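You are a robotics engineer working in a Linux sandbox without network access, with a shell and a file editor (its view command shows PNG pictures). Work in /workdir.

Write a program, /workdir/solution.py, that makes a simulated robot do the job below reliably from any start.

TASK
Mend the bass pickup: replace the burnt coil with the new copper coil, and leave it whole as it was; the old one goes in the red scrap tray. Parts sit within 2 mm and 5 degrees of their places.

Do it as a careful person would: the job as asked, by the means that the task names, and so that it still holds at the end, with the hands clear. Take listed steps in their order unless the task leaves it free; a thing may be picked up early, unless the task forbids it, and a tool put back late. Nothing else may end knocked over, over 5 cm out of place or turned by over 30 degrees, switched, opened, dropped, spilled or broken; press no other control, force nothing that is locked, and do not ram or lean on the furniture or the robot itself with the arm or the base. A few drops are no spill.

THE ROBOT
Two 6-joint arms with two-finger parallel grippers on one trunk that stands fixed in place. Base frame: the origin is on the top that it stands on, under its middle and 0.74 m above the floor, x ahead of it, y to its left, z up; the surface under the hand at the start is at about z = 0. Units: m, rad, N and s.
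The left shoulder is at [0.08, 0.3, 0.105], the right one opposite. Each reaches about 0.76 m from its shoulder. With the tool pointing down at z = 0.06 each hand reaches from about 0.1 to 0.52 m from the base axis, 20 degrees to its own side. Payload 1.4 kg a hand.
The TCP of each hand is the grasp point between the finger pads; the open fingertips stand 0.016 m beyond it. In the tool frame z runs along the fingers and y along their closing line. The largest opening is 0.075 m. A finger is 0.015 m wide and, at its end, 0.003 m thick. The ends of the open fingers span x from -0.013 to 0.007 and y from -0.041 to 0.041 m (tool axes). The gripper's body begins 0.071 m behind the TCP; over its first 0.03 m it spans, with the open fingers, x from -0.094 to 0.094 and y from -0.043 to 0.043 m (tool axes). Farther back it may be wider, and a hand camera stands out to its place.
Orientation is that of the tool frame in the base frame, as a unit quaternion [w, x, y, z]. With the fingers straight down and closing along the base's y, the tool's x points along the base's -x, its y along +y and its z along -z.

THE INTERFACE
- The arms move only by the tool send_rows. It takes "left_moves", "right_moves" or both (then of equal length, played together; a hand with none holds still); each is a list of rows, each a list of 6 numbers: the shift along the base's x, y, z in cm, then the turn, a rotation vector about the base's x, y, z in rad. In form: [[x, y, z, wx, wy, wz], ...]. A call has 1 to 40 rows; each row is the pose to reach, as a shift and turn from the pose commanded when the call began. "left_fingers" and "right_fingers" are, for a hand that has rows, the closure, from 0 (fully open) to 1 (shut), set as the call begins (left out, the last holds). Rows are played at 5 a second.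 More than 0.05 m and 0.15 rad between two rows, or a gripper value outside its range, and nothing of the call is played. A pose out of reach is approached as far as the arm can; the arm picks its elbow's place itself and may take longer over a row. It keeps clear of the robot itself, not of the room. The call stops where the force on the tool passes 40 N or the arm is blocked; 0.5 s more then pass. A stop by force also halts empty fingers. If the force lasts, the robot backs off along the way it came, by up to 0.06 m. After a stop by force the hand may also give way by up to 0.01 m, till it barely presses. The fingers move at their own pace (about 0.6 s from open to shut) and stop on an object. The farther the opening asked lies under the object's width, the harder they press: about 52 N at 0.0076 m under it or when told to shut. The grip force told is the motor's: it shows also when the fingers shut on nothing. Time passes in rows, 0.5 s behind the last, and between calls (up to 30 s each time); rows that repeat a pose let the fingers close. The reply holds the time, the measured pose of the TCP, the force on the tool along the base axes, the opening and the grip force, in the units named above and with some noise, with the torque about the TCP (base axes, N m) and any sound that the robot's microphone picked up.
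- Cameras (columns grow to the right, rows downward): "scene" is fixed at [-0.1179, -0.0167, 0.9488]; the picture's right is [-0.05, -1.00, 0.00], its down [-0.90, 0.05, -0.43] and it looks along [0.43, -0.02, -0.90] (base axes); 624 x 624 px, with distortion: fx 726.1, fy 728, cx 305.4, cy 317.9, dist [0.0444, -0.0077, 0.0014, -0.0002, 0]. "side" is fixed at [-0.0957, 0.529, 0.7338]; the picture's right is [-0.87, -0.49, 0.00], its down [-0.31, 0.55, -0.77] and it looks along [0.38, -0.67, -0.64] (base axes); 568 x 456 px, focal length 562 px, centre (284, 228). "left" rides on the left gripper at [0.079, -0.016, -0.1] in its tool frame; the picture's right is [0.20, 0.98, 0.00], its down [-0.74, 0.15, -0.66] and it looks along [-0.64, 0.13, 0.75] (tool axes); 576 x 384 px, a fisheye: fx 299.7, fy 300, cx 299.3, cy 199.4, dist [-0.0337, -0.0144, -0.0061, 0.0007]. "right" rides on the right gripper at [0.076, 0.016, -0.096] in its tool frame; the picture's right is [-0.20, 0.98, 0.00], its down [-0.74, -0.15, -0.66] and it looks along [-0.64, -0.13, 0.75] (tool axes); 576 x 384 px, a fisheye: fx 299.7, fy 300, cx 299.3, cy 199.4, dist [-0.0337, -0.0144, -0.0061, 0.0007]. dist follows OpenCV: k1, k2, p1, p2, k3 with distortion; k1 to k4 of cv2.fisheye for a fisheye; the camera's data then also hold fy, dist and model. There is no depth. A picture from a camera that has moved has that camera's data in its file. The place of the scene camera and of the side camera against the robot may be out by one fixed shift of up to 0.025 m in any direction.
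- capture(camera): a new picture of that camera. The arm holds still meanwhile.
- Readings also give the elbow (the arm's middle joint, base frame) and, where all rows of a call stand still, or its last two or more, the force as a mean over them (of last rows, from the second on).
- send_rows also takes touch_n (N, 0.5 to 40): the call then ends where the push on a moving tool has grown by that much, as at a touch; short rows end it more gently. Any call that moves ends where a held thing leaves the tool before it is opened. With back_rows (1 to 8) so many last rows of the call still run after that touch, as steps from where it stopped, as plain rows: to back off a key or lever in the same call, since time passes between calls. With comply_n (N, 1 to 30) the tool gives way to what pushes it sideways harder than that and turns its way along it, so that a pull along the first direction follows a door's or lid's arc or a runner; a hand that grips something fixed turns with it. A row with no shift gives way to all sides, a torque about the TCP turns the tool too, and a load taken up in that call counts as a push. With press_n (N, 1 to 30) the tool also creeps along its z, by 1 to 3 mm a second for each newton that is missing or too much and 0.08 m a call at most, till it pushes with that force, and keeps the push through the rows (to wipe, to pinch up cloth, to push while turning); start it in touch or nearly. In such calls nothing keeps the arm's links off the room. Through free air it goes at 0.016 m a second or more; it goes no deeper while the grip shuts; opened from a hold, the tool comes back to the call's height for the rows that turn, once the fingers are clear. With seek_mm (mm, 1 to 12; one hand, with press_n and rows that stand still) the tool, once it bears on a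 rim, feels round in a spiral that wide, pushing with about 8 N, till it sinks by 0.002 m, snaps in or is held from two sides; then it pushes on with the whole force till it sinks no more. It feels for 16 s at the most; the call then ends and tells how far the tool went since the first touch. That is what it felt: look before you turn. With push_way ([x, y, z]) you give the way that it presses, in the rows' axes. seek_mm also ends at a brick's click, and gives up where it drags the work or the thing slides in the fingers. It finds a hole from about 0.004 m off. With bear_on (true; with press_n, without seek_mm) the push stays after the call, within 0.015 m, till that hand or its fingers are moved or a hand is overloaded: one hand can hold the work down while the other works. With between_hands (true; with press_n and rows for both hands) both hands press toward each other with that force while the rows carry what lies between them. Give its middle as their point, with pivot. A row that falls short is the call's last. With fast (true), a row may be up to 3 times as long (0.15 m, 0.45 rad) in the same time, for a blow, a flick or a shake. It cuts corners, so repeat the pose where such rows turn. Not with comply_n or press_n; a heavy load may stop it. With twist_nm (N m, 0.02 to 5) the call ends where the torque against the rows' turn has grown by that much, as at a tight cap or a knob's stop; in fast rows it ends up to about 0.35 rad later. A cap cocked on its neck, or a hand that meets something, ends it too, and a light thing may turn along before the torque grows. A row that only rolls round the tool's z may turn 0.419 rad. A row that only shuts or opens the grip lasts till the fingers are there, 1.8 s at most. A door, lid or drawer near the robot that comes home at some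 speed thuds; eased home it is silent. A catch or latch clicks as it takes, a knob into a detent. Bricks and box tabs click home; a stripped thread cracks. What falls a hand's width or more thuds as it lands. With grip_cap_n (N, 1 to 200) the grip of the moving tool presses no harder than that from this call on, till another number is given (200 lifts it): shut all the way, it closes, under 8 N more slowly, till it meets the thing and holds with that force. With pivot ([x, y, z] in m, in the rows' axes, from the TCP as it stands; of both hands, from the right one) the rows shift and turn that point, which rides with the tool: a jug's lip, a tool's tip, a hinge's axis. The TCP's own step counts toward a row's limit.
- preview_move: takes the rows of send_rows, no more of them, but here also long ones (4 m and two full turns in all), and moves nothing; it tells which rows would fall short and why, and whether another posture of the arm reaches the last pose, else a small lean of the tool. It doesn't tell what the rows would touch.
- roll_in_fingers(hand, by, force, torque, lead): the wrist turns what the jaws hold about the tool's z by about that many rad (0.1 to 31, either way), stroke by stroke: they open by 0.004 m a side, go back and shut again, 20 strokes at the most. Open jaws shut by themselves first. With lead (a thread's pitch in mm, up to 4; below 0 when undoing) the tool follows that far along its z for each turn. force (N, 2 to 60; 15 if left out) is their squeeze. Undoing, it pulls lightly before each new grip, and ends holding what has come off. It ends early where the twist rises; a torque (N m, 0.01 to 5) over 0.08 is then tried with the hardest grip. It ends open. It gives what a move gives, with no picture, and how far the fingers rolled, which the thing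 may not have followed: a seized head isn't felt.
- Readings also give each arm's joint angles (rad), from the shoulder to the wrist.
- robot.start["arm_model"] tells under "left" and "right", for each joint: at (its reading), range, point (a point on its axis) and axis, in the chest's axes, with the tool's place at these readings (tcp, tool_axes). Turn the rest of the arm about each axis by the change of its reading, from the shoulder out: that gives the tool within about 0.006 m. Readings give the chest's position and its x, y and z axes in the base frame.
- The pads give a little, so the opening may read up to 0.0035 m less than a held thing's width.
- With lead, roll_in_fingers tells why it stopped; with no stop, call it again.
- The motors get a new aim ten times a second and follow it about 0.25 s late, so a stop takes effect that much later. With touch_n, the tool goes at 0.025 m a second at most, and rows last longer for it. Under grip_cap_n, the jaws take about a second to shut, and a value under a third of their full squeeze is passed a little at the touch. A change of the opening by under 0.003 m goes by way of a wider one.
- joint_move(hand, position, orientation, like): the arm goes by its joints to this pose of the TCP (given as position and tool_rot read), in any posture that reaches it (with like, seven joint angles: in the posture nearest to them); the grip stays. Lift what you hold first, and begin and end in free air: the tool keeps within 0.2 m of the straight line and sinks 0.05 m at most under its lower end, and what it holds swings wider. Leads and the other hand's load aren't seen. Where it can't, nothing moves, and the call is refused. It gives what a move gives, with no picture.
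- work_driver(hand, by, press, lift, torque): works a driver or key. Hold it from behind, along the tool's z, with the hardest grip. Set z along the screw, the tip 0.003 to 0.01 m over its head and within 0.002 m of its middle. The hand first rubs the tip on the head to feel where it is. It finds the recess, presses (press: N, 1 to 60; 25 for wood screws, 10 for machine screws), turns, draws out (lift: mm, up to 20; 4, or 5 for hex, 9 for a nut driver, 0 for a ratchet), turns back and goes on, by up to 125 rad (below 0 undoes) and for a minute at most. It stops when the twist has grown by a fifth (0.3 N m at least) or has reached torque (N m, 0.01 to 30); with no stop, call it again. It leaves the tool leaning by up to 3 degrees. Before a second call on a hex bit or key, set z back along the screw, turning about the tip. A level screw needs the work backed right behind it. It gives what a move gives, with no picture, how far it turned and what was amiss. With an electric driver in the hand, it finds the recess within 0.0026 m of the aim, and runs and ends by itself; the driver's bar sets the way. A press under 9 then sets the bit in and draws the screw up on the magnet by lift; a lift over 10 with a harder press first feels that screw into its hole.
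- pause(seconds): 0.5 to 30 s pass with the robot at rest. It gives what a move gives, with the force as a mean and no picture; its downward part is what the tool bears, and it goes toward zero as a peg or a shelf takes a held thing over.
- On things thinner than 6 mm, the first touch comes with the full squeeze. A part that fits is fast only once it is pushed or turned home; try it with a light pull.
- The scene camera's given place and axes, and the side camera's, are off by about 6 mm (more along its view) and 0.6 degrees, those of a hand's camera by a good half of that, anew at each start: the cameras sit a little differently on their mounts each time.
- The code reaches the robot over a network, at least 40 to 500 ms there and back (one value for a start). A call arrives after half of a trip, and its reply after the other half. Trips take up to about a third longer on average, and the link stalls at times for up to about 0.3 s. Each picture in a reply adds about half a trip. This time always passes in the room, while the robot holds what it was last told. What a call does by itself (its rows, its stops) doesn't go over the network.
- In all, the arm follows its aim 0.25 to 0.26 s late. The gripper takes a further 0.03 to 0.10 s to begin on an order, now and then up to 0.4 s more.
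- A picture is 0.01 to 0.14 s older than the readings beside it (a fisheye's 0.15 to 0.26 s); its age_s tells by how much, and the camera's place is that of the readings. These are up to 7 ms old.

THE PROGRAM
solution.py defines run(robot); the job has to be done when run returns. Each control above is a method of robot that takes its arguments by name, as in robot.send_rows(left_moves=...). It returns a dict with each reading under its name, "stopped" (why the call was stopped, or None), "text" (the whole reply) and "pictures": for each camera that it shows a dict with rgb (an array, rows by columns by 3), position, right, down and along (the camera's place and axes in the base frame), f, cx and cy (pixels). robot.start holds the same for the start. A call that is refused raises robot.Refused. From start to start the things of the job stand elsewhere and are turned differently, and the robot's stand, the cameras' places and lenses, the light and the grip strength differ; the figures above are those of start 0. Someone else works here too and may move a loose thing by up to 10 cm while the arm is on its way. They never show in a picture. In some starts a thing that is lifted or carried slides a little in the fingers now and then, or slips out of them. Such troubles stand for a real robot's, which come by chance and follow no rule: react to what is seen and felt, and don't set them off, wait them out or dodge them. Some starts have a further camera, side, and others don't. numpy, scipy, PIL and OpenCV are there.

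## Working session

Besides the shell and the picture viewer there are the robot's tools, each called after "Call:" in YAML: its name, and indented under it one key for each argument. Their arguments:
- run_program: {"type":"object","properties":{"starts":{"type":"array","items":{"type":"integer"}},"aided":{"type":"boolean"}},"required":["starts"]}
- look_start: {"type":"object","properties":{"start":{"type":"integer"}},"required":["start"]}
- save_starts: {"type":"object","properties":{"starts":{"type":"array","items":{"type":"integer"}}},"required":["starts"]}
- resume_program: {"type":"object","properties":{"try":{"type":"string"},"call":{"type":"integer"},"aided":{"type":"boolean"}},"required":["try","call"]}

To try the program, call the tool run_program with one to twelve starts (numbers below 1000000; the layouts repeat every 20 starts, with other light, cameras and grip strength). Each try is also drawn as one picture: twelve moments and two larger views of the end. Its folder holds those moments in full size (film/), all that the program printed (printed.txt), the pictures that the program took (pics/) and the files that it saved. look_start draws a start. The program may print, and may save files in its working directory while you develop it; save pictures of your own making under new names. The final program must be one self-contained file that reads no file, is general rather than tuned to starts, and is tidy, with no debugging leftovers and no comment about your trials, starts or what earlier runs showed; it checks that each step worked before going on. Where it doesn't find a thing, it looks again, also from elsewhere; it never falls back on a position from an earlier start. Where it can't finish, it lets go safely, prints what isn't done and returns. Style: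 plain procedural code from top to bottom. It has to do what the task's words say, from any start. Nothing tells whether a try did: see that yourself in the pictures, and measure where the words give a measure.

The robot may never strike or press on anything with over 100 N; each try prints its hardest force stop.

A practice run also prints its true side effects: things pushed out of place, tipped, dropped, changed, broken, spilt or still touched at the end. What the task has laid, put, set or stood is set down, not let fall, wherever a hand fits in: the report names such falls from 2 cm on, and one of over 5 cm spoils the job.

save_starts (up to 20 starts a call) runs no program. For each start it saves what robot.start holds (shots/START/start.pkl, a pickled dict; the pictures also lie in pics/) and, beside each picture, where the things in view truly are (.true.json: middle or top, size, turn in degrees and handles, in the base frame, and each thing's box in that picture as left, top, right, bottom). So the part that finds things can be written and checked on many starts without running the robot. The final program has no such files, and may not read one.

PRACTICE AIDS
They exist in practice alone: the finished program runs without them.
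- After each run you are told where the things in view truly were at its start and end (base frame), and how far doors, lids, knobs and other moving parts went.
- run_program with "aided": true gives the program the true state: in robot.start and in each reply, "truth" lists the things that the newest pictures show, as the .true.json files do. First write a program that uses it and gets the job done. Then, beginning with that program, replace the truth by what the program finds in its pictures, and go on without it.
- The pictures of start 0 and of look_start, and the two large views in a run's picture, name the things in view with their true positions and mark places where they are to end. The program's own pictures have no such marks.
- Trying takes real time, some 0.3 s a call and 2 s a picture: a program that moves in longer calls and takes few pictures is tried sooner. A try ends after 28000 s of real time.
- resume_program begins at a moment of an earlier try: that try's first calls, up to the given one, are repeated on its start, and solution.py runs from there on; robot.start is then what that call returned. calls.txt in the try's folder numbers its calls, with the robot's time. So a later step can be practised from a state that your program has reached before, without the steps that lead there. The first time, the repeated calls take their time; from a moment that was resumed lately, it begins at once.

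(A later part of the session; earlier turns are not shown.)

```bash
cd /workdir && grep "see steel" runs/025_start36/trace.txt | tail -3; wc -l src/*; cat src/e_look.py
```

```text
 65    see steel screen* pic 65 (280.8 7.7 38.0 h118.5 t1.8)   grip[0.69 -0.07 -25.09 | 0.1 -1.4 0.2] true [290, 4, 48] 118.0 86
 73   see steel screen pic 73 (236.6 -24.4 1.8 h-61.4 t0.4) 81/99  true [247, -29, 4] -62.0 0
 73   see steel screen* pic 73 None 27/87  true [247, -29, 4] -62.0 0
   67 src/a_head.py
  178 src/b_shapes.py
  252 src/c_vision.py
  170 src/d_arm.py
  387 src/e_look.py
  399 src/f_job.py
 1453 total


# ---------------------------------------------------------------- what is where
# Each thing's pose is where it was last seen or laid. stack lists the parts on the pins.

PARTS = [BURNT, COPPER, SCREEN, WHITE, COVER]
ON_TABLE = np.array([8, 8, 1.5, 0.6 * DEG, 0.6 * DEG, 5 * DEG])
ON_PINS = np.array([1, 1, 2, 0.7 * DEG, 1.5 * DEG, DEG])
LOOSE = np.array([8, 8, 8, 6 * DEG, 8 * DEG, 6 * DEG])
ROUGH = np.array([20, 20, 20, 5 * DEG, 5 * DEG, 8 * DEG])
HEADINGS = np.arange(0, 180, 4) * DEG
TABLE_MIDDLE = (260, -130)
LOOKOUTS = [(170, -230), (330, -330), (380, -170), (330, -10), (190, 30), (230, -400)]
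stack = []


class Unfinished(Exception):
    """The job cannot go on."""


def is_in(thing, things):
    return any(thing is other for other in things)


def seat_of(part, height=None):
    """A part's pose on the pins, or with its foot at a given height above them."""
    turned = END_FOR_END if HOLDER.reversed and part.keyed else np.eye(4)
    return HOLDER.pose @ frame((0, 0, part.seat if height is None else height)) @ turned


def bodies_near(thing, holder=None):
    """What may hide a thing: the pins, the parts on them and the part in the hand."""
    holder = HOLDER.pose if holder is None else holder
    bodies = []
    if arm.held is not None and thing is not arm.held:
        bodies.append(apply(arm.tool @ arm.grip, arm.held.body))
    if thing is HOLDER and holder is not None:
        bodies += [apply(holder, part.body + [0, 0, part.seat]) for part in stack]
        bodies += [apply(holder, pin) for pin in PINS]
    elif is_in(thing, stack) and thing.seat + thing.height < PIN_TOP - 5:
        bodies += [apply(holder, np.maximum(pin, [-99, -99, thing.seat + thing.face + 3])) for pin in PINS]
    return bodies


def floor_at(points, handled):
    """How high the known things but the one being handled stand under these points; -inf over bare table."""
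    bodies = [apply(HOLDER.pose, body) for body in HOLDER_BODIES] + [apply(TRAY.pose, body) for body in TRAY_BODIES]
    bodies += [apply(part.pose, part.body) for part in PARTS if part is not handled]
    heights = np.full(points.shape[:-1], -np.inf)
    for body in bodies:
        sides = ConvexHull(body[:, :2]).equations
        over = (points[..., :2] @ sides[:, :2].T + sides[:, 2]).max(-1) < 1.5
        heights[over] = np.maximum(heights[over], body[:, 2].max())
    return heights


def is_occupied(thing, pose):
    """Whether another loose part lies where this one seems to be, so that it is the other that was seen."""
    loose = [part for part in PARTS if not is_in(part, [arm.held, *stack])]
    return is_in(thing, loose) and any((np.abs(offset_of(other.pose, pose)[:3]) < [65, 6, 6]).all()
                                       for other in loose if other is not thing)


def clearance(tools, gap, handled):
    """How far the hand stays above the known things at each of these poses of the tool."""
    points = np.array([apply(tool, hand_points(gap)) for tool in tools])
    return (points[..., 2] - floor_at(points, handled)).min(1)


def look():
    picture = arm.robot.capture(camera="right")["pictures"]["right"]
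    view = new_view(picture, arm.tool @ arm.mount)
    view.hidden = [apply(arm.tool, body) for body in finger_bodies(arm.gap)]
    return view


def best_fit(view, thing, guesses, spread):
    """The best fit of a thing near one of the guesses: its score in outline and colour, and its pose."""
    fits = [(0, None)]
    for guess in guesses:
        pose = guess
        for reaches in ((7, 5, 3), (3, 2, 1.5)):
            bodies = bodies_near(thing, pose if thing is HOLDER else None)
            pose, share = fit_pose(view, thing, pose, guess, spread, bodies, reaches)
        if thing.keyed:
            turned, other = fit_pose(view, thing, pose @ END_FOR_END, guess @ END_FOR_END, spread, bodies, (2, 1.5))
            pose, share = (turned, other) if other > share else (pose, share)
        if not is_occupied(thing, pose):
            fits.append((share * (1 if thing is arm.held else colour_share(view, thing, pose, bodies)), pose))
    return max(fits, key=lambda fit: fit[0])


def recognise(view, thing, guesses, spread, least=0.55):
    """A thing's pose near one of the guesses; None where it fits at none."""
    score, pose = best_fit(view, thing, guesses, spread)
    return pose if score > least else None


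def sight(view, thing, centre, radius, spread=ON_TABLE, least=0.55):
    """Search a picture for a thing that lies on the table within radius of centre."""
    return recognise(view, thing, search(view, thing, centre, radius, HEADINGS, 0, bodies_near(None)), spread, least)


def askew_guesses(view, part, centre):
    """Poses in which a part may lean against a known thing or lie on top of it."""
    face = frame((0, 0, part.face))
    return [pose @ face @ frame(turn=(roll * DEG, pitch * DEG, 0)) @ inv(face)
            for z in (0, 10, 21, 35, 50) for pose in search(view, part, centre, 90, HEADINGS, z, count=2)
            if z == 0 or floor_at(apply(pose, part.body * [1.1, 1.5, 1]), part).max() > z - 15
            for roll in (-25, 0, 25) for pitch in ((-12, 0, 12) if roll else (-24, -12, 0, 12, 24))]


def facing(pose):
    """Of a thing's two ends, the pose with x toward the one that the wrist turns to more easily."""
    return min((pose, pose @ END_FOR_END), key=lambda T: abs(joints_for(T @ OVER)[5]))


def above(pose, height):
    """The tool pointing down over a thing, along its length."""
    return level(*pose[:2, 3], height, heading_of(facing(pose))) @ OVER


def overlooking(pose, height=115, turn=0):
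    """The tool's pose that brings a thing well into the hand camera's picture, seen along it or turned."""
    return above(level(*pose[:3, 3], heading_of(pose) + turn), height) @ frame((25, 0, 0))


def holding():
    """Whether the part is still between the fingers; if not, it is noted where it was lost."""
    if arm.held is not None and not -4 < arm.gap - arm.held.width < 2:
        print(f"The {arm.held.name} is not in the fingers.")
        arm.held.pose, arm.held = arm.tool @ arm.grip, None
    return arm.held is not None


def headroom(tool):
    """How much higher the tool has to be to travel. A part is carried low, and raised only over the pins."""
    if arm.held is None:
        return 72 + FINGERTIP - tool[2, 3]
    x, y, z = apply(inv(HOLDER.pose) @ tool @ arm.grip, arm.held.body).T
    distance = np.hypot(np.maximum(np.abs(x) - 43, 0), y).min()
    return np.clip(PIN_TOP + 22 - distance, 38, PIN_TOP + 7) - z.min()


def route_to(goal, extra=0):
    start, end = arm.joints, joints_for(goal)
    count = int(max(norm(goal[:3, 3] - arm.tool[:3, 3]) / 19, np.abs(end - start).max() / 0.115)) + 1
    poses = []
    for share in np.linspace(0, 1, count + 1):
        pose = tool_at(start + share * (end - start))
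        pose[:3, 3] = arm.tool[:3, 3] + share * (goal[:3, 3] - arm.tool[:3, 3])
        pose[2, 3] += max(0, headroom(pose)) + extra
        poses.append(pose)
    return path_through([poses[0], *poses, poses[-1], goal, goal])


def travel(goal):
    """Up to a safe height, across, and down to a pose. False if it is not reached, or a part is lost on the way."""
    loaded = arm.held is not None
    for extra in (0, 30, 0):
        follow(route_to(goal, extra))
        if loaded and not holding():
            return False
        if not arm.stopped:
            return True
        inward = TABLE_MIDDLE - arm.tool[:2, 3]
        if arm.fell_short and norm(goal[:2, 3] - arm.tool[:2, 3]) > 30:
            glide(frame((*(40 * inward / norm(inward)), 0)) @ arm.tool, learn=False)
    return False


def can_travel(goal):
    """Whether the arm reaches a pose, clear of the robot's own body."""
    if not reachable(goal):
        return False
    rows = rows_for(arm.command, route_to(goal)[::-3][::-1])
    return "fall short" not in arm.robot.preview_move(right_moves=rows)["text"]


def on_bare_table(view, thing, centre, radius):
    """Where a picture shows a thing with table around it, which tells it from the drawings on the leaflet."""
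    pose = sight(view, thing, centre, radius, ROUGH * [1, 1, 1, 0.2, 0.2, 1], 0.35)
    if pose is None:
        return None
    rim = box_points(-thing.length / 2, thing.length / 2, thing.width / 2 + 14, 0, 0)
    return pose if likeness(view, colours_at(view, project(view, [rim], pose)), None).mean() > 0.15 else None


def hints(thing):
    """Places where a thing may be, from the overhead camera and from looking around with the hand."""
    for lookout in [None] + LOOKOUTS:
        if lookout is not None:
            travel(level(*lookout, 140, swing_to(lookout) + np.pi) @ OVER)
            yield on_bare_table(look(), thing, lookout, 200)
        picture = arm.robot.capture(camera="scene")["pictures"]["scene"]
        yield on_bare_table(new_view(picture, given_place(picture)), thing, TABLE_MIDDLE, 330)


def find(thing, spread=ON_TABLE):
    """Find a thing on the table and see it from straight above. True if it is found."""
    for hint in hints(thing):
        if hint is not None and reachable(above(hint, 60)):
            travel(overlooking(hint))
            pose = sight(look(), thing, hint[:2, 3], 120, spread)
            if pose is not None:
                thing.pose = pose
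                return True
    return False


def need(thing, spread=ON_TABLE):
    if not find(thing, spread):
        raise Unfinished(f"the {thing.name} was not found")


def calibrate():
    """Find the holder, and from several views of it and of the fingers the arm's and the camera's errors."""
    need(HOLDER, ROUGH)
    HOLDER.pose = facing(HOLDER.pose)
    given, mounts, views = arm.mount, [], []
    for x, y, z, turn in ((10, 0, 125, 0), (10, -90, 125, 0), (-10, -30, 115, -70), (-20, -10, 115, -130),
                          (0, 70, 120, -40), (10, 0, 100, 0)):
        goal = level(*HOLDER.pose[:2, 3], 0, heading_of(HOLDER.pose)) @ level(x, y, z, turn * DEG) @ OVER
        if not reachable(goal @ frame((0, 0, 30))):
            continue
        travel(goal)
        view = look()
        guesses = search(view, HOLDER, HOLDER.pose[:2, 3], 35, heading_of(HOLDER.pose) + np.arange(-9, 10, 3) * DEG, count=2)
        pose = recognise(view, HOLDER, guesses, ROUGH, 0.6)
        if pose is None:
            continue
        views.append((arm.joints, inv(view.place) @ pose))
        mount, share = fit_mount(view, arm.gap, given)
        if share > 0.6:
            mounts.append(offset_of(given, mount))
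            middle = np.median(mounts, axis=0)
            arm.mount = given @ frame(middle[:3], middle[3:])

        def misses(unknown):
            holder = level(*unknown[5:7], 0, unknown[7])
            seen = [offset_of(holder, kinematics(joints + np.r_[0, unknown[:5]])[0] @ arm.mount @ place) for joints, place in views]
            return np.r_[(np.array(seen) / [1, 1, 0.6, 0.012, 0.008, 0.005]).ravel(), unknown[:5] / [0.03, 0.03, 0.05, 0.05, 0.08]]

        unknown = least_squares(misses, np.r_[arm.offsets[1:], HOLDER.pose[:2, 3], heading_of(HOLDER.pose)], loss="soft_l1").x
        arm.offsets = np.r_[0, unknown[:5]]
        arm.tool = tool_at(arm.joints)
        HOLDER.pose = level(*unknown[5:7], 0, unknown[7])
    if len(views) < 3 or not mounts:
        raise Unfinished("the hand camera could not be calibrated on the holder")


def see_holder(view):
    """Refit the holder, which takes up the arm's error in this posture. True if it is seen."""
    guess, spread = level(*HOLDER.pose[:2, 3], 0, heading_of(HOLDER.pose)), np.array([4, 4, 1.5, 0.3 * DEG, 0.3 * DEG, DEG])
    pose = recognise(view, HOLDER, [guess], spread, 0.65)
    if pose is None:
        guesses = search(view, HOLDER, guess[:2, 3], 15, heading_of(guess) + np.array([-2, 0, 2]) * DEG, bodies=bodies_near(HOLDER))
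        pose = recognise(view, HOLDER, guesses, spread, 0.5)
    if pose is not None:
        HOLDER.pose = pose
    return pose is not None


def see_held(view):
    """Refit the part in the hand, which may have slid or swung between the pads. True if it is seen."""
    part, spread = arm.held, np.array([3, 0.6, 2, 0.7 * DEG, 3 * DEG, 0.8 * DEG])
    pitch = np.arctan2(arm.grip[2, 0], abs(arm.grip[0, 0]))
    ends = np.eye(4) if arm.grip[0, 0] > 0 else END_FOR_END
    grip = frame(arm.grip[:3, 3] * [1, 0, 1]) @ OVER @ ends @ frame(turn=(0, pitch, 0))
    pose = recognise(view, part, [arm.tool @ grip], spread, 0.7)
    if pose is None:
        guesses = [arm.tool @ frame((x, 0, z)) @ grip @ frame(turn=(0, turn * DEG, 0))
                   for x in (0, -6, 6) for z in (0, 5) for turn in (0, -9, 9)]
        pose = recognise(view, part, guesses, spread * [1.5, 1, 1.5, 1, 2, 1], 0.45)
    if pose is not None:
        arm.grip = inv(arm.tool) @ pose
    return pose is not None


def is_flat(part):
    return abs(part.pose[2, 3]) < 7 and tilt_of(part.pose) < 3 * DEG


def see_loose(view, part, centre):
    """Refit a part that is off the pins, or find it on the table around centre. True if it is seen."""
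    pose = recognise(view, part, [part.pose], ON_TABLE if is_flat(part) else LOOSE, 0.6)
    if pose is None:
        pose = sight(view, part, centre, 110, least=0.57)
    if pose is not None:
        part.pose = pose
    return pose is not None


def see_surroundings(part):
    """From above a loose part, see where it and the other loose parts near it lie now."""
    centre = part.pose[:2, 3]
    travel(overlooking(part.pose, 95))
    view = look()
    for other in PARTS:
        if not is_in(other, stack) and norm(other.pose[:2, 3] - centre) < 180:
            see_loose(view, other, centre)


def lying_fits(view, part, guess, spread, least):
    """Score, attitude and pose of each good fit of a part, in any attitude, near the poses that guess() gives.

    The plain outline of a part on its side fits many things, so it counts for less.
    """
    fits = []
    for attitude in part.attitudes:
        set_attitude(part, attitude)
        score, pose = best_fit(view, part, guess(), spread)
        score *= 0.7 if part.sideways else 1
        if (score > least and apply(pose, part.body)[:, 2].min() > -6
                and not (part.sideways and shows_holes(view, pose, [(y, part.face) for y in range(-6, 7, 3)]))):
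            fits.append((score, attitude, pose))
    return fits


def adopt(part, fits):
    """Give a part the attitude and pose of the best of these fits. False if there is none."""
    if fits:
        _, attitude, part.pose = max(fits, key=lambda fit: fit[0])
        set_attitude(part, attitude)
    return bool(fits)


def is_where_laid(view, part, last):
    """Whether a part is seen at its last place, be it on the pins or on the table."""
    if norm(last[:2, 3] - HOLDER.pose[:2, 3]) < 40:
        set_attitude(part, part.attitudes[0])
        stack.append(part)
        part.pose = recognise(view, part, [seat_of(part)], ON_PINS, 0.5) if see_holder(view) else None
        if part.pose is not None and is_seated(part):
            return True
        stack.pop()
    return adopt(part, lying_fits(view, part, lambda: [last], ON_TABLE if last[2, 3] < 8 else LOOSE, 0.58))


def is_nearby(view, part, centre):
    """Whether a part is seen around a place, flat on the table or askew."""
    fits = lying_fits(view, part, lambda: search(view, part, centre, 110, HEADINGS), ON_TABLE, 0.56)
    if not any(score > 0.65 and not attitude["sideways"] for score, attitude, _ in fits):
        askew = lying_fits(view, part, lambda: askew_guesses(view, part, centre), LOOSE, 0.54)
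        fits += [(0.9 * score, *rest) for score, *rest in askew]
    return adopt(part, fits)


def locate(part):
    """With the hand empty, see where and how a part lies now: near its last place, or anywhere."""
    last = part.pose
    if is_in(part, stack):
        stack.pop()
    if is_where_laid(look(), part, last):
        return
    for turn in (0, 50, -50):
        travel(overlooking(last, 95, turn * DEG))
        view = look()
        if is_where_laid(view, part, last) or is_nearby(view, part, last[:2, 3]):
            return
    for attitude in part.attitudes:
        set_attitude(part, attitude)
        if find(part):
            return
    raise Unfinished(f"the {part.name} was not found")


def is_seated(part):
    miss = offset_of(seat_of(part), part.pose if (inv(seat_of(part)) @ part.pose)[0, 0] > 0 else part.pose @ END_FOR_END)
    return norm(miss[:2]) < 2 and abs(miss[2]) < 1.8 and norm(miss[3:]) < 2.5 * DEG


def free_spots(view, near, heading):
    """Poses in this view with bare table under a part and the open fingers, the nearest and roomiest first."""
    cell, half = 2.5, 110
    colours, valid = plan_view(view, near, half, 0, cell, bodies_near(None))
    grid = near + np.stack(np.meshgrid(*[np.arange(-half, half + 1) * cell] * 2), -1)
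    bare = cv2.medianBlur((valid & (likeness(view, colours, None) > 0.4)).astype(np.uint8), 3)
    bare[floor_at(grid, arm.held) > 0] = 0
    x, y = np.tensordot(level(0, 0, 0, -heading)[:2, :2], np.meshgrid(*[np.arange(-32, 33) * cell] * 2), 1)
    free, roomy = [cv2.erode(bare, ((np.abs(x) < 54) & (np.abs(y) < width)).astype(np.uint8), borderValue=0)[::3, ::3] > 0
                   for width in (36, 58)]
    grid = grid[::3, ::3]
    for robot_part, distance in (((0, 0), 150), (arm.points[0, :2], 190), (arm.points[0, :2] * [1, -1], 290)):
        free &= norm(grid - robot_part, axis=2) > distance
    cost = norm(grid - near, axis=2) - 70 * roomy
    return [level(*place, 0, heading) for place in grid[free][cost[free].argsort()]]
```

```bash
cd /workdir && cat src/f_job.py
```

```text
# ---------------------------------------------------------------- handling the parts

def raised(pose, height):
    return frame((0, 0, height)) @ pose


def aligned(pose, like):
    """The pose, turned end for end if that makes it point like the other."""
    return pose if pose[:3, 0] @ like[:3, 0] > 0 else pose @ END_FOR_END


def grip_on(part, pose, lean=0):
    """The tool's pose for gripping a part, with the camera over the x end of pose; it may lean toward an end."""
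    middle = level(*apply(pose, (0, 0, part.height / 2)), heading_of(pose))
    height = part.height / 2 - part.bite + FINGERTIP + 8 * abs(lean)
    return middle @ frame((-30 * lean, 0, height)) @ OVER @ frame(turn=(0, lean, 0))


def ways_to_grip(part, pose):
    """A part's pose and the same turned end for end, first the one in which it can go on the pins."""
    if not part.keyed:
        pose = facing(pose)
    elif HOLDER.reversed:
        pose = pose @ END_FOR_END
    return [pose, pose @ END_FOR_END]


def choose_grip(part):
    """The way and the lean in which the hand gets at a loose part clear of the robot's own body."""
    ways = ways_to_grip(part, part.pose)
    for way in ways:
        if can_travel(grip_on(part, way)):
            return way, 0
    for way in ways:
        leans = [lean for lean in np.arange(-24, 25, 4) * DEG if can_travel(grip_on(part, way, lean))]
        if leans:
            return way, np.median(sorted(leans, key=abs)[:3])
    raise Unfinished(f"the {part.name} is out of reach")


def hovering(grip, part):
    """The pose over a grip in which the fingers are clear of the part and of the things around it."""
    around = [grip @ frame((0, y, 0)) for y in (-12, 0, 12)]
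    return raised(grip, max(part.bite + 20, 6 - clearance(around, part.width + 20, part).min()))


def lower_to(goal, pace=6):
    """Move down to a pose. False if something is in the way."""
    glide(goal, pace, learn=False)
    return not arm.stopped and arm.tool[2, 3] < goal[2, 3] + 7


def roomy_grip(part, grip):
    """The nearest grip along a part at which both fingers get down beside it, and their opening; or None."""
    options = [(x, y, -z, spare) for x in (0, -14, 14, -28, 28) for z in (0, 2)
               for y, spare in ((0, 20), (-3, 16), (3, 16), (0, 11), (-1.5, 9), (1.5, 9))]
    for *shift, spare in sorted(options, key=lambda option: np.abs(option) @ [1, 1, 10, -1.5]):
        if clearance([grip @ frame(shift)], part.width + spare, part)[0] > 0.3:
            return grip @ frame(shift), part.width + spare
    return None


def nudge(part):
    """Push a part that lies too close to something into the open: by an end, or the screen from inside its channel."""
    grip = grip_on(part, facing(part.pose))
    ends = apply(inv(grip) @ part.pose, [(x, 0, part.height / 2) for x in (-part.length / 2, part.length / 2)])
    pushes = [((x + np.sign(x) * 13, 0, min(z + 2, grip[2, 3] - 2) - FINGERTIP), (-np.sign(x) * along, across, 0))
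              for x, _, z in ends for along, across in ((42, 24), (42, -24), (48, 0), (78, 0), (108, 0))
              if abs(across) < 2 * part.width]
    if part is SCREEN and not part.toppled:
        pushes = [((0, 0, -1), (0, side * (35 if is_flat(part) else 12), 0)) for side in (1, -1)]
    options = []
    for start, shift in pushes:
        stroke = [grip @ frame(start + share * np.array(shift)) for share in np.linspace(0, 1, 5)]
        after = [grip @ frame(shift * np.array([0.9, 0.7, 0]) + [x, 0, 0]) for x in (-28, 28)]
        merit = (np.minimum(clearance(stroke, 0, part), 2).mean() - norm(shift) / 200
                 + np.minimum(clearance(after, part.width + 20, part), 2).max())
        options.append((merit if reachable(stroke[0]) and reachable(stroke[-1]) else -np.inf, stroke))
    stroke = max(options, key=lambda option: option[0])[1]
    set_fingers(0)
    if travel(hovering(stroke[0], part)) and lower_to(stroke[0]):
        follow(path_through(stroke, pace=4), learn=False)
        part.pose = frame(stroke[-1][:3, 3] - stroke[0][:3, 3]) @ part.pose
    glide(hovering(arm.tool, part))


def held_pose():
    return arm.tool @ arm.grip


def approach_on_pins(part):
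    """Hover over the top part on the pins. Returns the tool's pose to grip it, or None if it is not seen there."""
    travel(raised(grip_on(part, HOLDER.pose), PIN_TOP + 12 - part.height + part.bite))
    view = look()
    seen = recognise(view, part, [seat_of(part)], ON_PINS, 0.4) if see_holder(view) else None
    if seen is None:
        return None
    if part is WHITE and not HOLDER.known:
        HOLDER.reversed, HOLDER.known = (inv(HOLDER.pose) @ seen)[0, 0] < 0, True
    part.pose = aligned(seat_of(part), seen)
    return grip_on(part, aligned(part.pose, HOLDER.pose))


def approach_loose(part):
    """Hover over a loose part, following it if it has been moved. Returns the tool's pose to grip it, or None."""
    for _ in range(4):
        see_surroundings(part)
        way, lean = choose_grip(part)
        travel(hovering(grip_on(part, way, lean), part))
        view, last = look(), part.pose
        if not see_loose(view, part, last[:2, 3]):
            return None
        moved = offset_of(way, aligned(part.pose, way))
        if norm(moved[:2]) < 8 and abs(moved[5]) < 8 * DEG and not (part.keyed and part.pose[:3, 0] @ last[:3, 0] < 0):
            break
    else:
        return None
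    room = roomy_grip(part, grip_on(part, aligned(part.pose, way), lean))
    if room is None:
        nudge(part)
        return None
    grip, opening = room
    if opening < arm.gap - 3:
        set_fingers(opening)
    if norm(grip[:2, 3] - arm.tool[:2, 3]) > 12:
        glide(hovering(grip, part))
    return grip


def take(part):
    """Grip a part and lift it clear. Returns a view of it in the hand, or None if it is not there."""
    set_fingers(part.width + 20)
    goal = approach_on_pins(part) if is_in(part, stack) else approach_loose(part)
    if goal is None:
        return None
    for height, pace, tolerance in ((part.bite + 6, 10, 2.5), (0, 6, 1.3)):
        if not lower_to(raised(goal, height), pace):
            glide(hovering(arm.tool, part))
            return None
        settle(raised(goal, height), tolerance)
    set_fingers(0)
    arm.held, arm.grip = part, inv(arm.tool) @ part.pose
    if holding():
        if is_in(part, stack):
            stack.pop()
        glide(raised(goal, max(20, headroom(goal))), pace=6, learn=False)
    if holding():
        view = look()
        if see_held(view):
            return view
    return None


def let_go():
    part = arm.held
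    part.pose, arm.held = held_pose(), None
    send([arm.joints])
    set_fingers(part.width + 20)
    glide(raised(arm.tool, part.bite + 18))


def set_down(pose):
    """Carry the part in the hand to a pose on a surface and lay it there. True if it was laid."""
    if not travel(raised(pose, 12) @ inv(arm.grip)):
        return False
    see_held(look())
    glide(raised(aligned(pose, held_pose()), -2) @ inv(arm.grip), pace=4, learn=False)
    if not holding() or held_pose()[2, 3] > pose[2, 3] + 5:
        return False
    let_go()
    return True


def held_by_wrong_end():
    return arm.held.keyed and (arm.grip[0, 0] < 0) != HOLDER.reversed


def lay_aside(view):
    """Lay the part near the holder, so that it can then be gripped as it goes on the pins. True if it was laid."""
    part, near = arm.held, HOLDER.pose[:2, 3]
    turns = [0]
    if held_by_wrong_end():
        near, turns = (near + arm.tool[:2, 3]) / 2, sorted(arm.joints[5] + np.array([-90, 90]) * DEG, key=abs)
    for turn in turns:
        for spot in free_spots(view, near, heading_of(held_pose()) + turn)[:150]:
            grips = spot @ inv(arm.grip), grip_on(part, ways_to_grip(part, spot)[0])
            if all(reachable(raised(grip, 50), margin=0.1) for grip in grips):
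                return set_down(spot)
    return False


def roll_upright(view):
    """Set a toppled part, held with its top toward +y, on its edge and pull it over. True if it was let go.

    The screen is only tipped a little and not pulled, so that it can fall on its plate but not on its rims.
    """
    part, near = arm.held, HOLDER.pose[:2, 3]
    tilt, spare, pull = (17, 20, frame((0, 0, 25))) if part is SCREEN else (45, 5, frame((0, -45, 8)))
    tilted = frame((0, part.width / 2, -1.5), (tilt * DEG, 0, 0)) @ frame((0, part.width / 2, 0))
    for turn in (-90, -130, -50, -170, -10):
        for spot in free_spots(view, near, swing_to(near) + turn * DEG)[:240:3]:
            goal, end = spot @ tilted @ inv(arm.grip), spot @ pull @ tilted @ inv(arm.grip)
            if (reachable(raised(grip_on(part, facing(spot)), 60), margin=0.1)
                    and clearance([goal, end], arm.gap + 6, part).min() > 4 and can_travel(goal) and can_travel(end)):
                if not travel(raised(goal, 12)):
                    return False
                glide(goal, pace=4, learn=False)
                part.pose, arm.held = spot, None
                set_fingers(part.width + spare)
                glide(end, pace=3, learn=False)
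                travel(overlooking(spot, 95))
                return True
    return False


def park(view, lay=lay_aside):
    """Lay the part in the hand on a bare place of the table, looking around for one if need be."""
    for x, y in ((-110, 0), (0, -80), (0, 80), (110, 0), (-110, -80), (0, 0)):
        if lay(view) or not holding():
            return
        travel(level(*apply(HOLDER.pose, (x, y, 0))[:2], 85, heading_of(HOLDER.pose)) @ OVER)
        if not holding():
            return
        view = look()
    raise Unfinished(f"there is no room for the {arm.held.name}")


def top_direction(part, origin):
    """Where the top of a toppled part faces: the cover shows it by its holes, the others fell away from origin."""
    if part is not COVER:
        return part.pose[:3, 3] - origin
    travel(overlooking(part.pose, 88, 90 * DEG))
    view = look()
    seen = sight(view, part, part.pose[:2, 3], 25, LOOSE)
    pose = part.pose if seen is None else seen
    pose = pose if (inv(pose) @ view.place)[1, 3] > 0 else pose @ END_FOR_END
    near_side = [(part.width / 2, part.height / 2 + z) for z in (-3, 0, 3)]
    return pose[:3, 1] * (1 if shows_holes(view, pose, near_side) else -1)


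def stand_up(part, origin):
    top = top_direction(part, origin)
    across = part.pose[:3, 1] * np.sign(part.pose[:3, 1] @ top)
    view = take(part)
    if view is not None:
        if held_pose()[:3, 1] @ across < 0:
            arm.grip = arm.grip @ END_FOR_END
        park(view, roll_upright)


def scrap(view):
    """Lay the part in the hand along the middle of the tray."""
    for _ in range(4):
        if not travel(overlooking(TRAY.pose, 64)):
            return
        last, seen = TRAY.pose, sight(look(), TRAY, TRAY.pose[:2, 3], 110, least=0.5)
        if seen is None:
            need(TRAY)
            continue
        TRAY.pose = seen
        if norm(seen[:2, 3] - last[:2, 3]) < 15:
            set_down(aligned(level(*TRAY.pose[:2, 3], TRAY_FLOOR, heading_of(TRAY.pose)), held_pose()))
            return


def over_pins(height, x=0, y=0):
    """The tool's pose that holds the part in line with the pins, its foot at this height."""
    ends = END_FOR_END if arm.grip[0, 0] < 0 else np.eye(4)
    return HOLDER.pose @ frame((x, y, height)) @ ends @ inv(arm.grip)


def foot_height():
    return (inv(HOLDER.pose) @ held_pose())[2, 3]


def see_both():
    view = look()
    return holding() and see_holder(view) and see_held(view)


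def line_up(height):
    """Steer the part in the hand by sight till its holes are over the pins."""
    for _ in range(4):
        if not see_both():
            return False
        miss = offset_of(over_pins(height) @ arm.grip, held_pose())
        if abs(miss[0]) < 0.6 and abs(miss[1]) + 30 * abs(miss[5]) < 0.7 and abs(miss[2]) < 1.6 and norm(miss[3:5]) < 1.2 * DEG:
            break
        settle(over_pins(height), 0.45)
    return holding()


def slide_down(part):
    """Lower the part along the pins in stages, circling where it catches. True if it went all the way."""
    for low in [*np.arange(PIN_TOP - 5, part.seat + 4, -9), part.seat - 3]:
        enough = max(low + 2.8, part.seat + 1.3)
        sway([over_pins(height) for height in np.linspace(foot_height(), low, 4)[1:]])
        if holding() and foot_height() > enough:
            circle = [(1.3 * np.cos(angle), 1.3 * np.sin(angle)) for angle in np.arange(8) * 45 * DEG]
            sway([over_pins(low - 2, x, y) for x, y in circle + [(0, 0)]])
        if not holding() or foot_height() > enough + 1.5:
            return False
    return True


def fit(view):
    """Put the part in the hand on the pins. One that is held askew or by the wrong end is laid down for a new grip."""
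    part, hover = arm.held, PIN_TOP + 3
    if held_by_wrong_end() or tilt_of(arm.grip @ OVER) > 7 * DEG or abs(arm.grip[0, 3]) > 12:
        park(view)
        return
    for _ in range(4):
        if not travel(over_pins(hover + 2)) or not line_up(hover):
            return
        if slide_down(part) and see_both() and foot_height() < part.seat + 3:
            let_go()
        if not holding():
            return
        glide(over_pins(hover + 2), pace=4, learn=False)
        if not holding():
            return


def is_parked(part):
    return not is_in(part, stack) and not part.toppled and is_flat(part)


def is_scrapped(part):
    corners = apply(inv(TRAY.pose) @ part.pose, part.body)
    return (np.abs(corners[:, :2]) < [TRAY.length / 2, TRAY.width / 2]).all() and corners[:, 2].min() < TRAY.height / 2


def is_fitted(part):
    return is_in(part, stack) and (not part.keyed or part.pose[:3, 0] @ seat_of(part)[:3, 0] > 0)


def bring(part, put, is_there):
    """Take a part and put it away until it is seen to be there."""
    origin = part.pose[:3, 3]
    for _ in range(12):
        if part.toppled and part is not BURNT:
            stand_up(part, origin)
        elif not is_there(part):
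            origin = part.pose[:3, 3]
            view = take(part)
            if view is not None:
                put(view)
        if holding():
            park(look())
        if arm.gap < part.width + 15:
            set_fingers(part.width + 20)
        locate(part)
        if is_there(part):
            return
    raise Unfinished(f"the {part.name} could not be brought to its place")


def withdraw(home):
    """Lay down what is still in the hand and move it clear."""
    try:
        if holding():
            park(look())
    except Unfinished:
        if holding():
            glide(raised(arm.tool, -held_pose()[2, 3]), pace=4, learn=False, touch_n=8)
            let_go()
    set_fingers(75)
    travel(home)


def run(robot):
    start_arm(robot)
    arm.mount, arm.held = inv(arm.tool) @ given_place(robot.start["pictures"]["right"]), None
    home = raised(arm.tool, 20)
    HOLDER.pose = None
    HOLDER.reversed = HOLDER.known = False
    stack[:] = [BURNT, SCREEN, WHITE, COVER]
    steps = [(part, park, is_parked, f"lift off the {part.name}") for part in (COVER, WHITE, SCREEN)]
    steps += [(BURNT, scrap, is_scrapped, "lay the burnt coil in the scrap tray")]
    steps += [(part, fit, is_fitted, f"fit the {part.name}") for part in (COPPER, SCREEN, WHITE, COVER)]
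    steps += [(BURNT, scrap, is_scrapped, "see that the burnt coil is still in the tray")]
    try:
        calibrate()
        for part in stack:
            part.pose = seat_of(part)
        need(TRAY)
        need(COPPER)
        while steps:
            bring(*steps[0][:3])
            steps.pop(0)
        print("The pickup is mended and the burnt coil is in the scrap tray.")
    except (Unfinished, robot.Refused) as reason:
        print(f"Stopped: {reason}. Not done: {', '.join(step[3] for step in steps)}.")
    try:
        withdraw(home)
    except (Unfinished, robot.Refused) as reason:
        print(f"The hand could not be moved clear: {reason}.")
```

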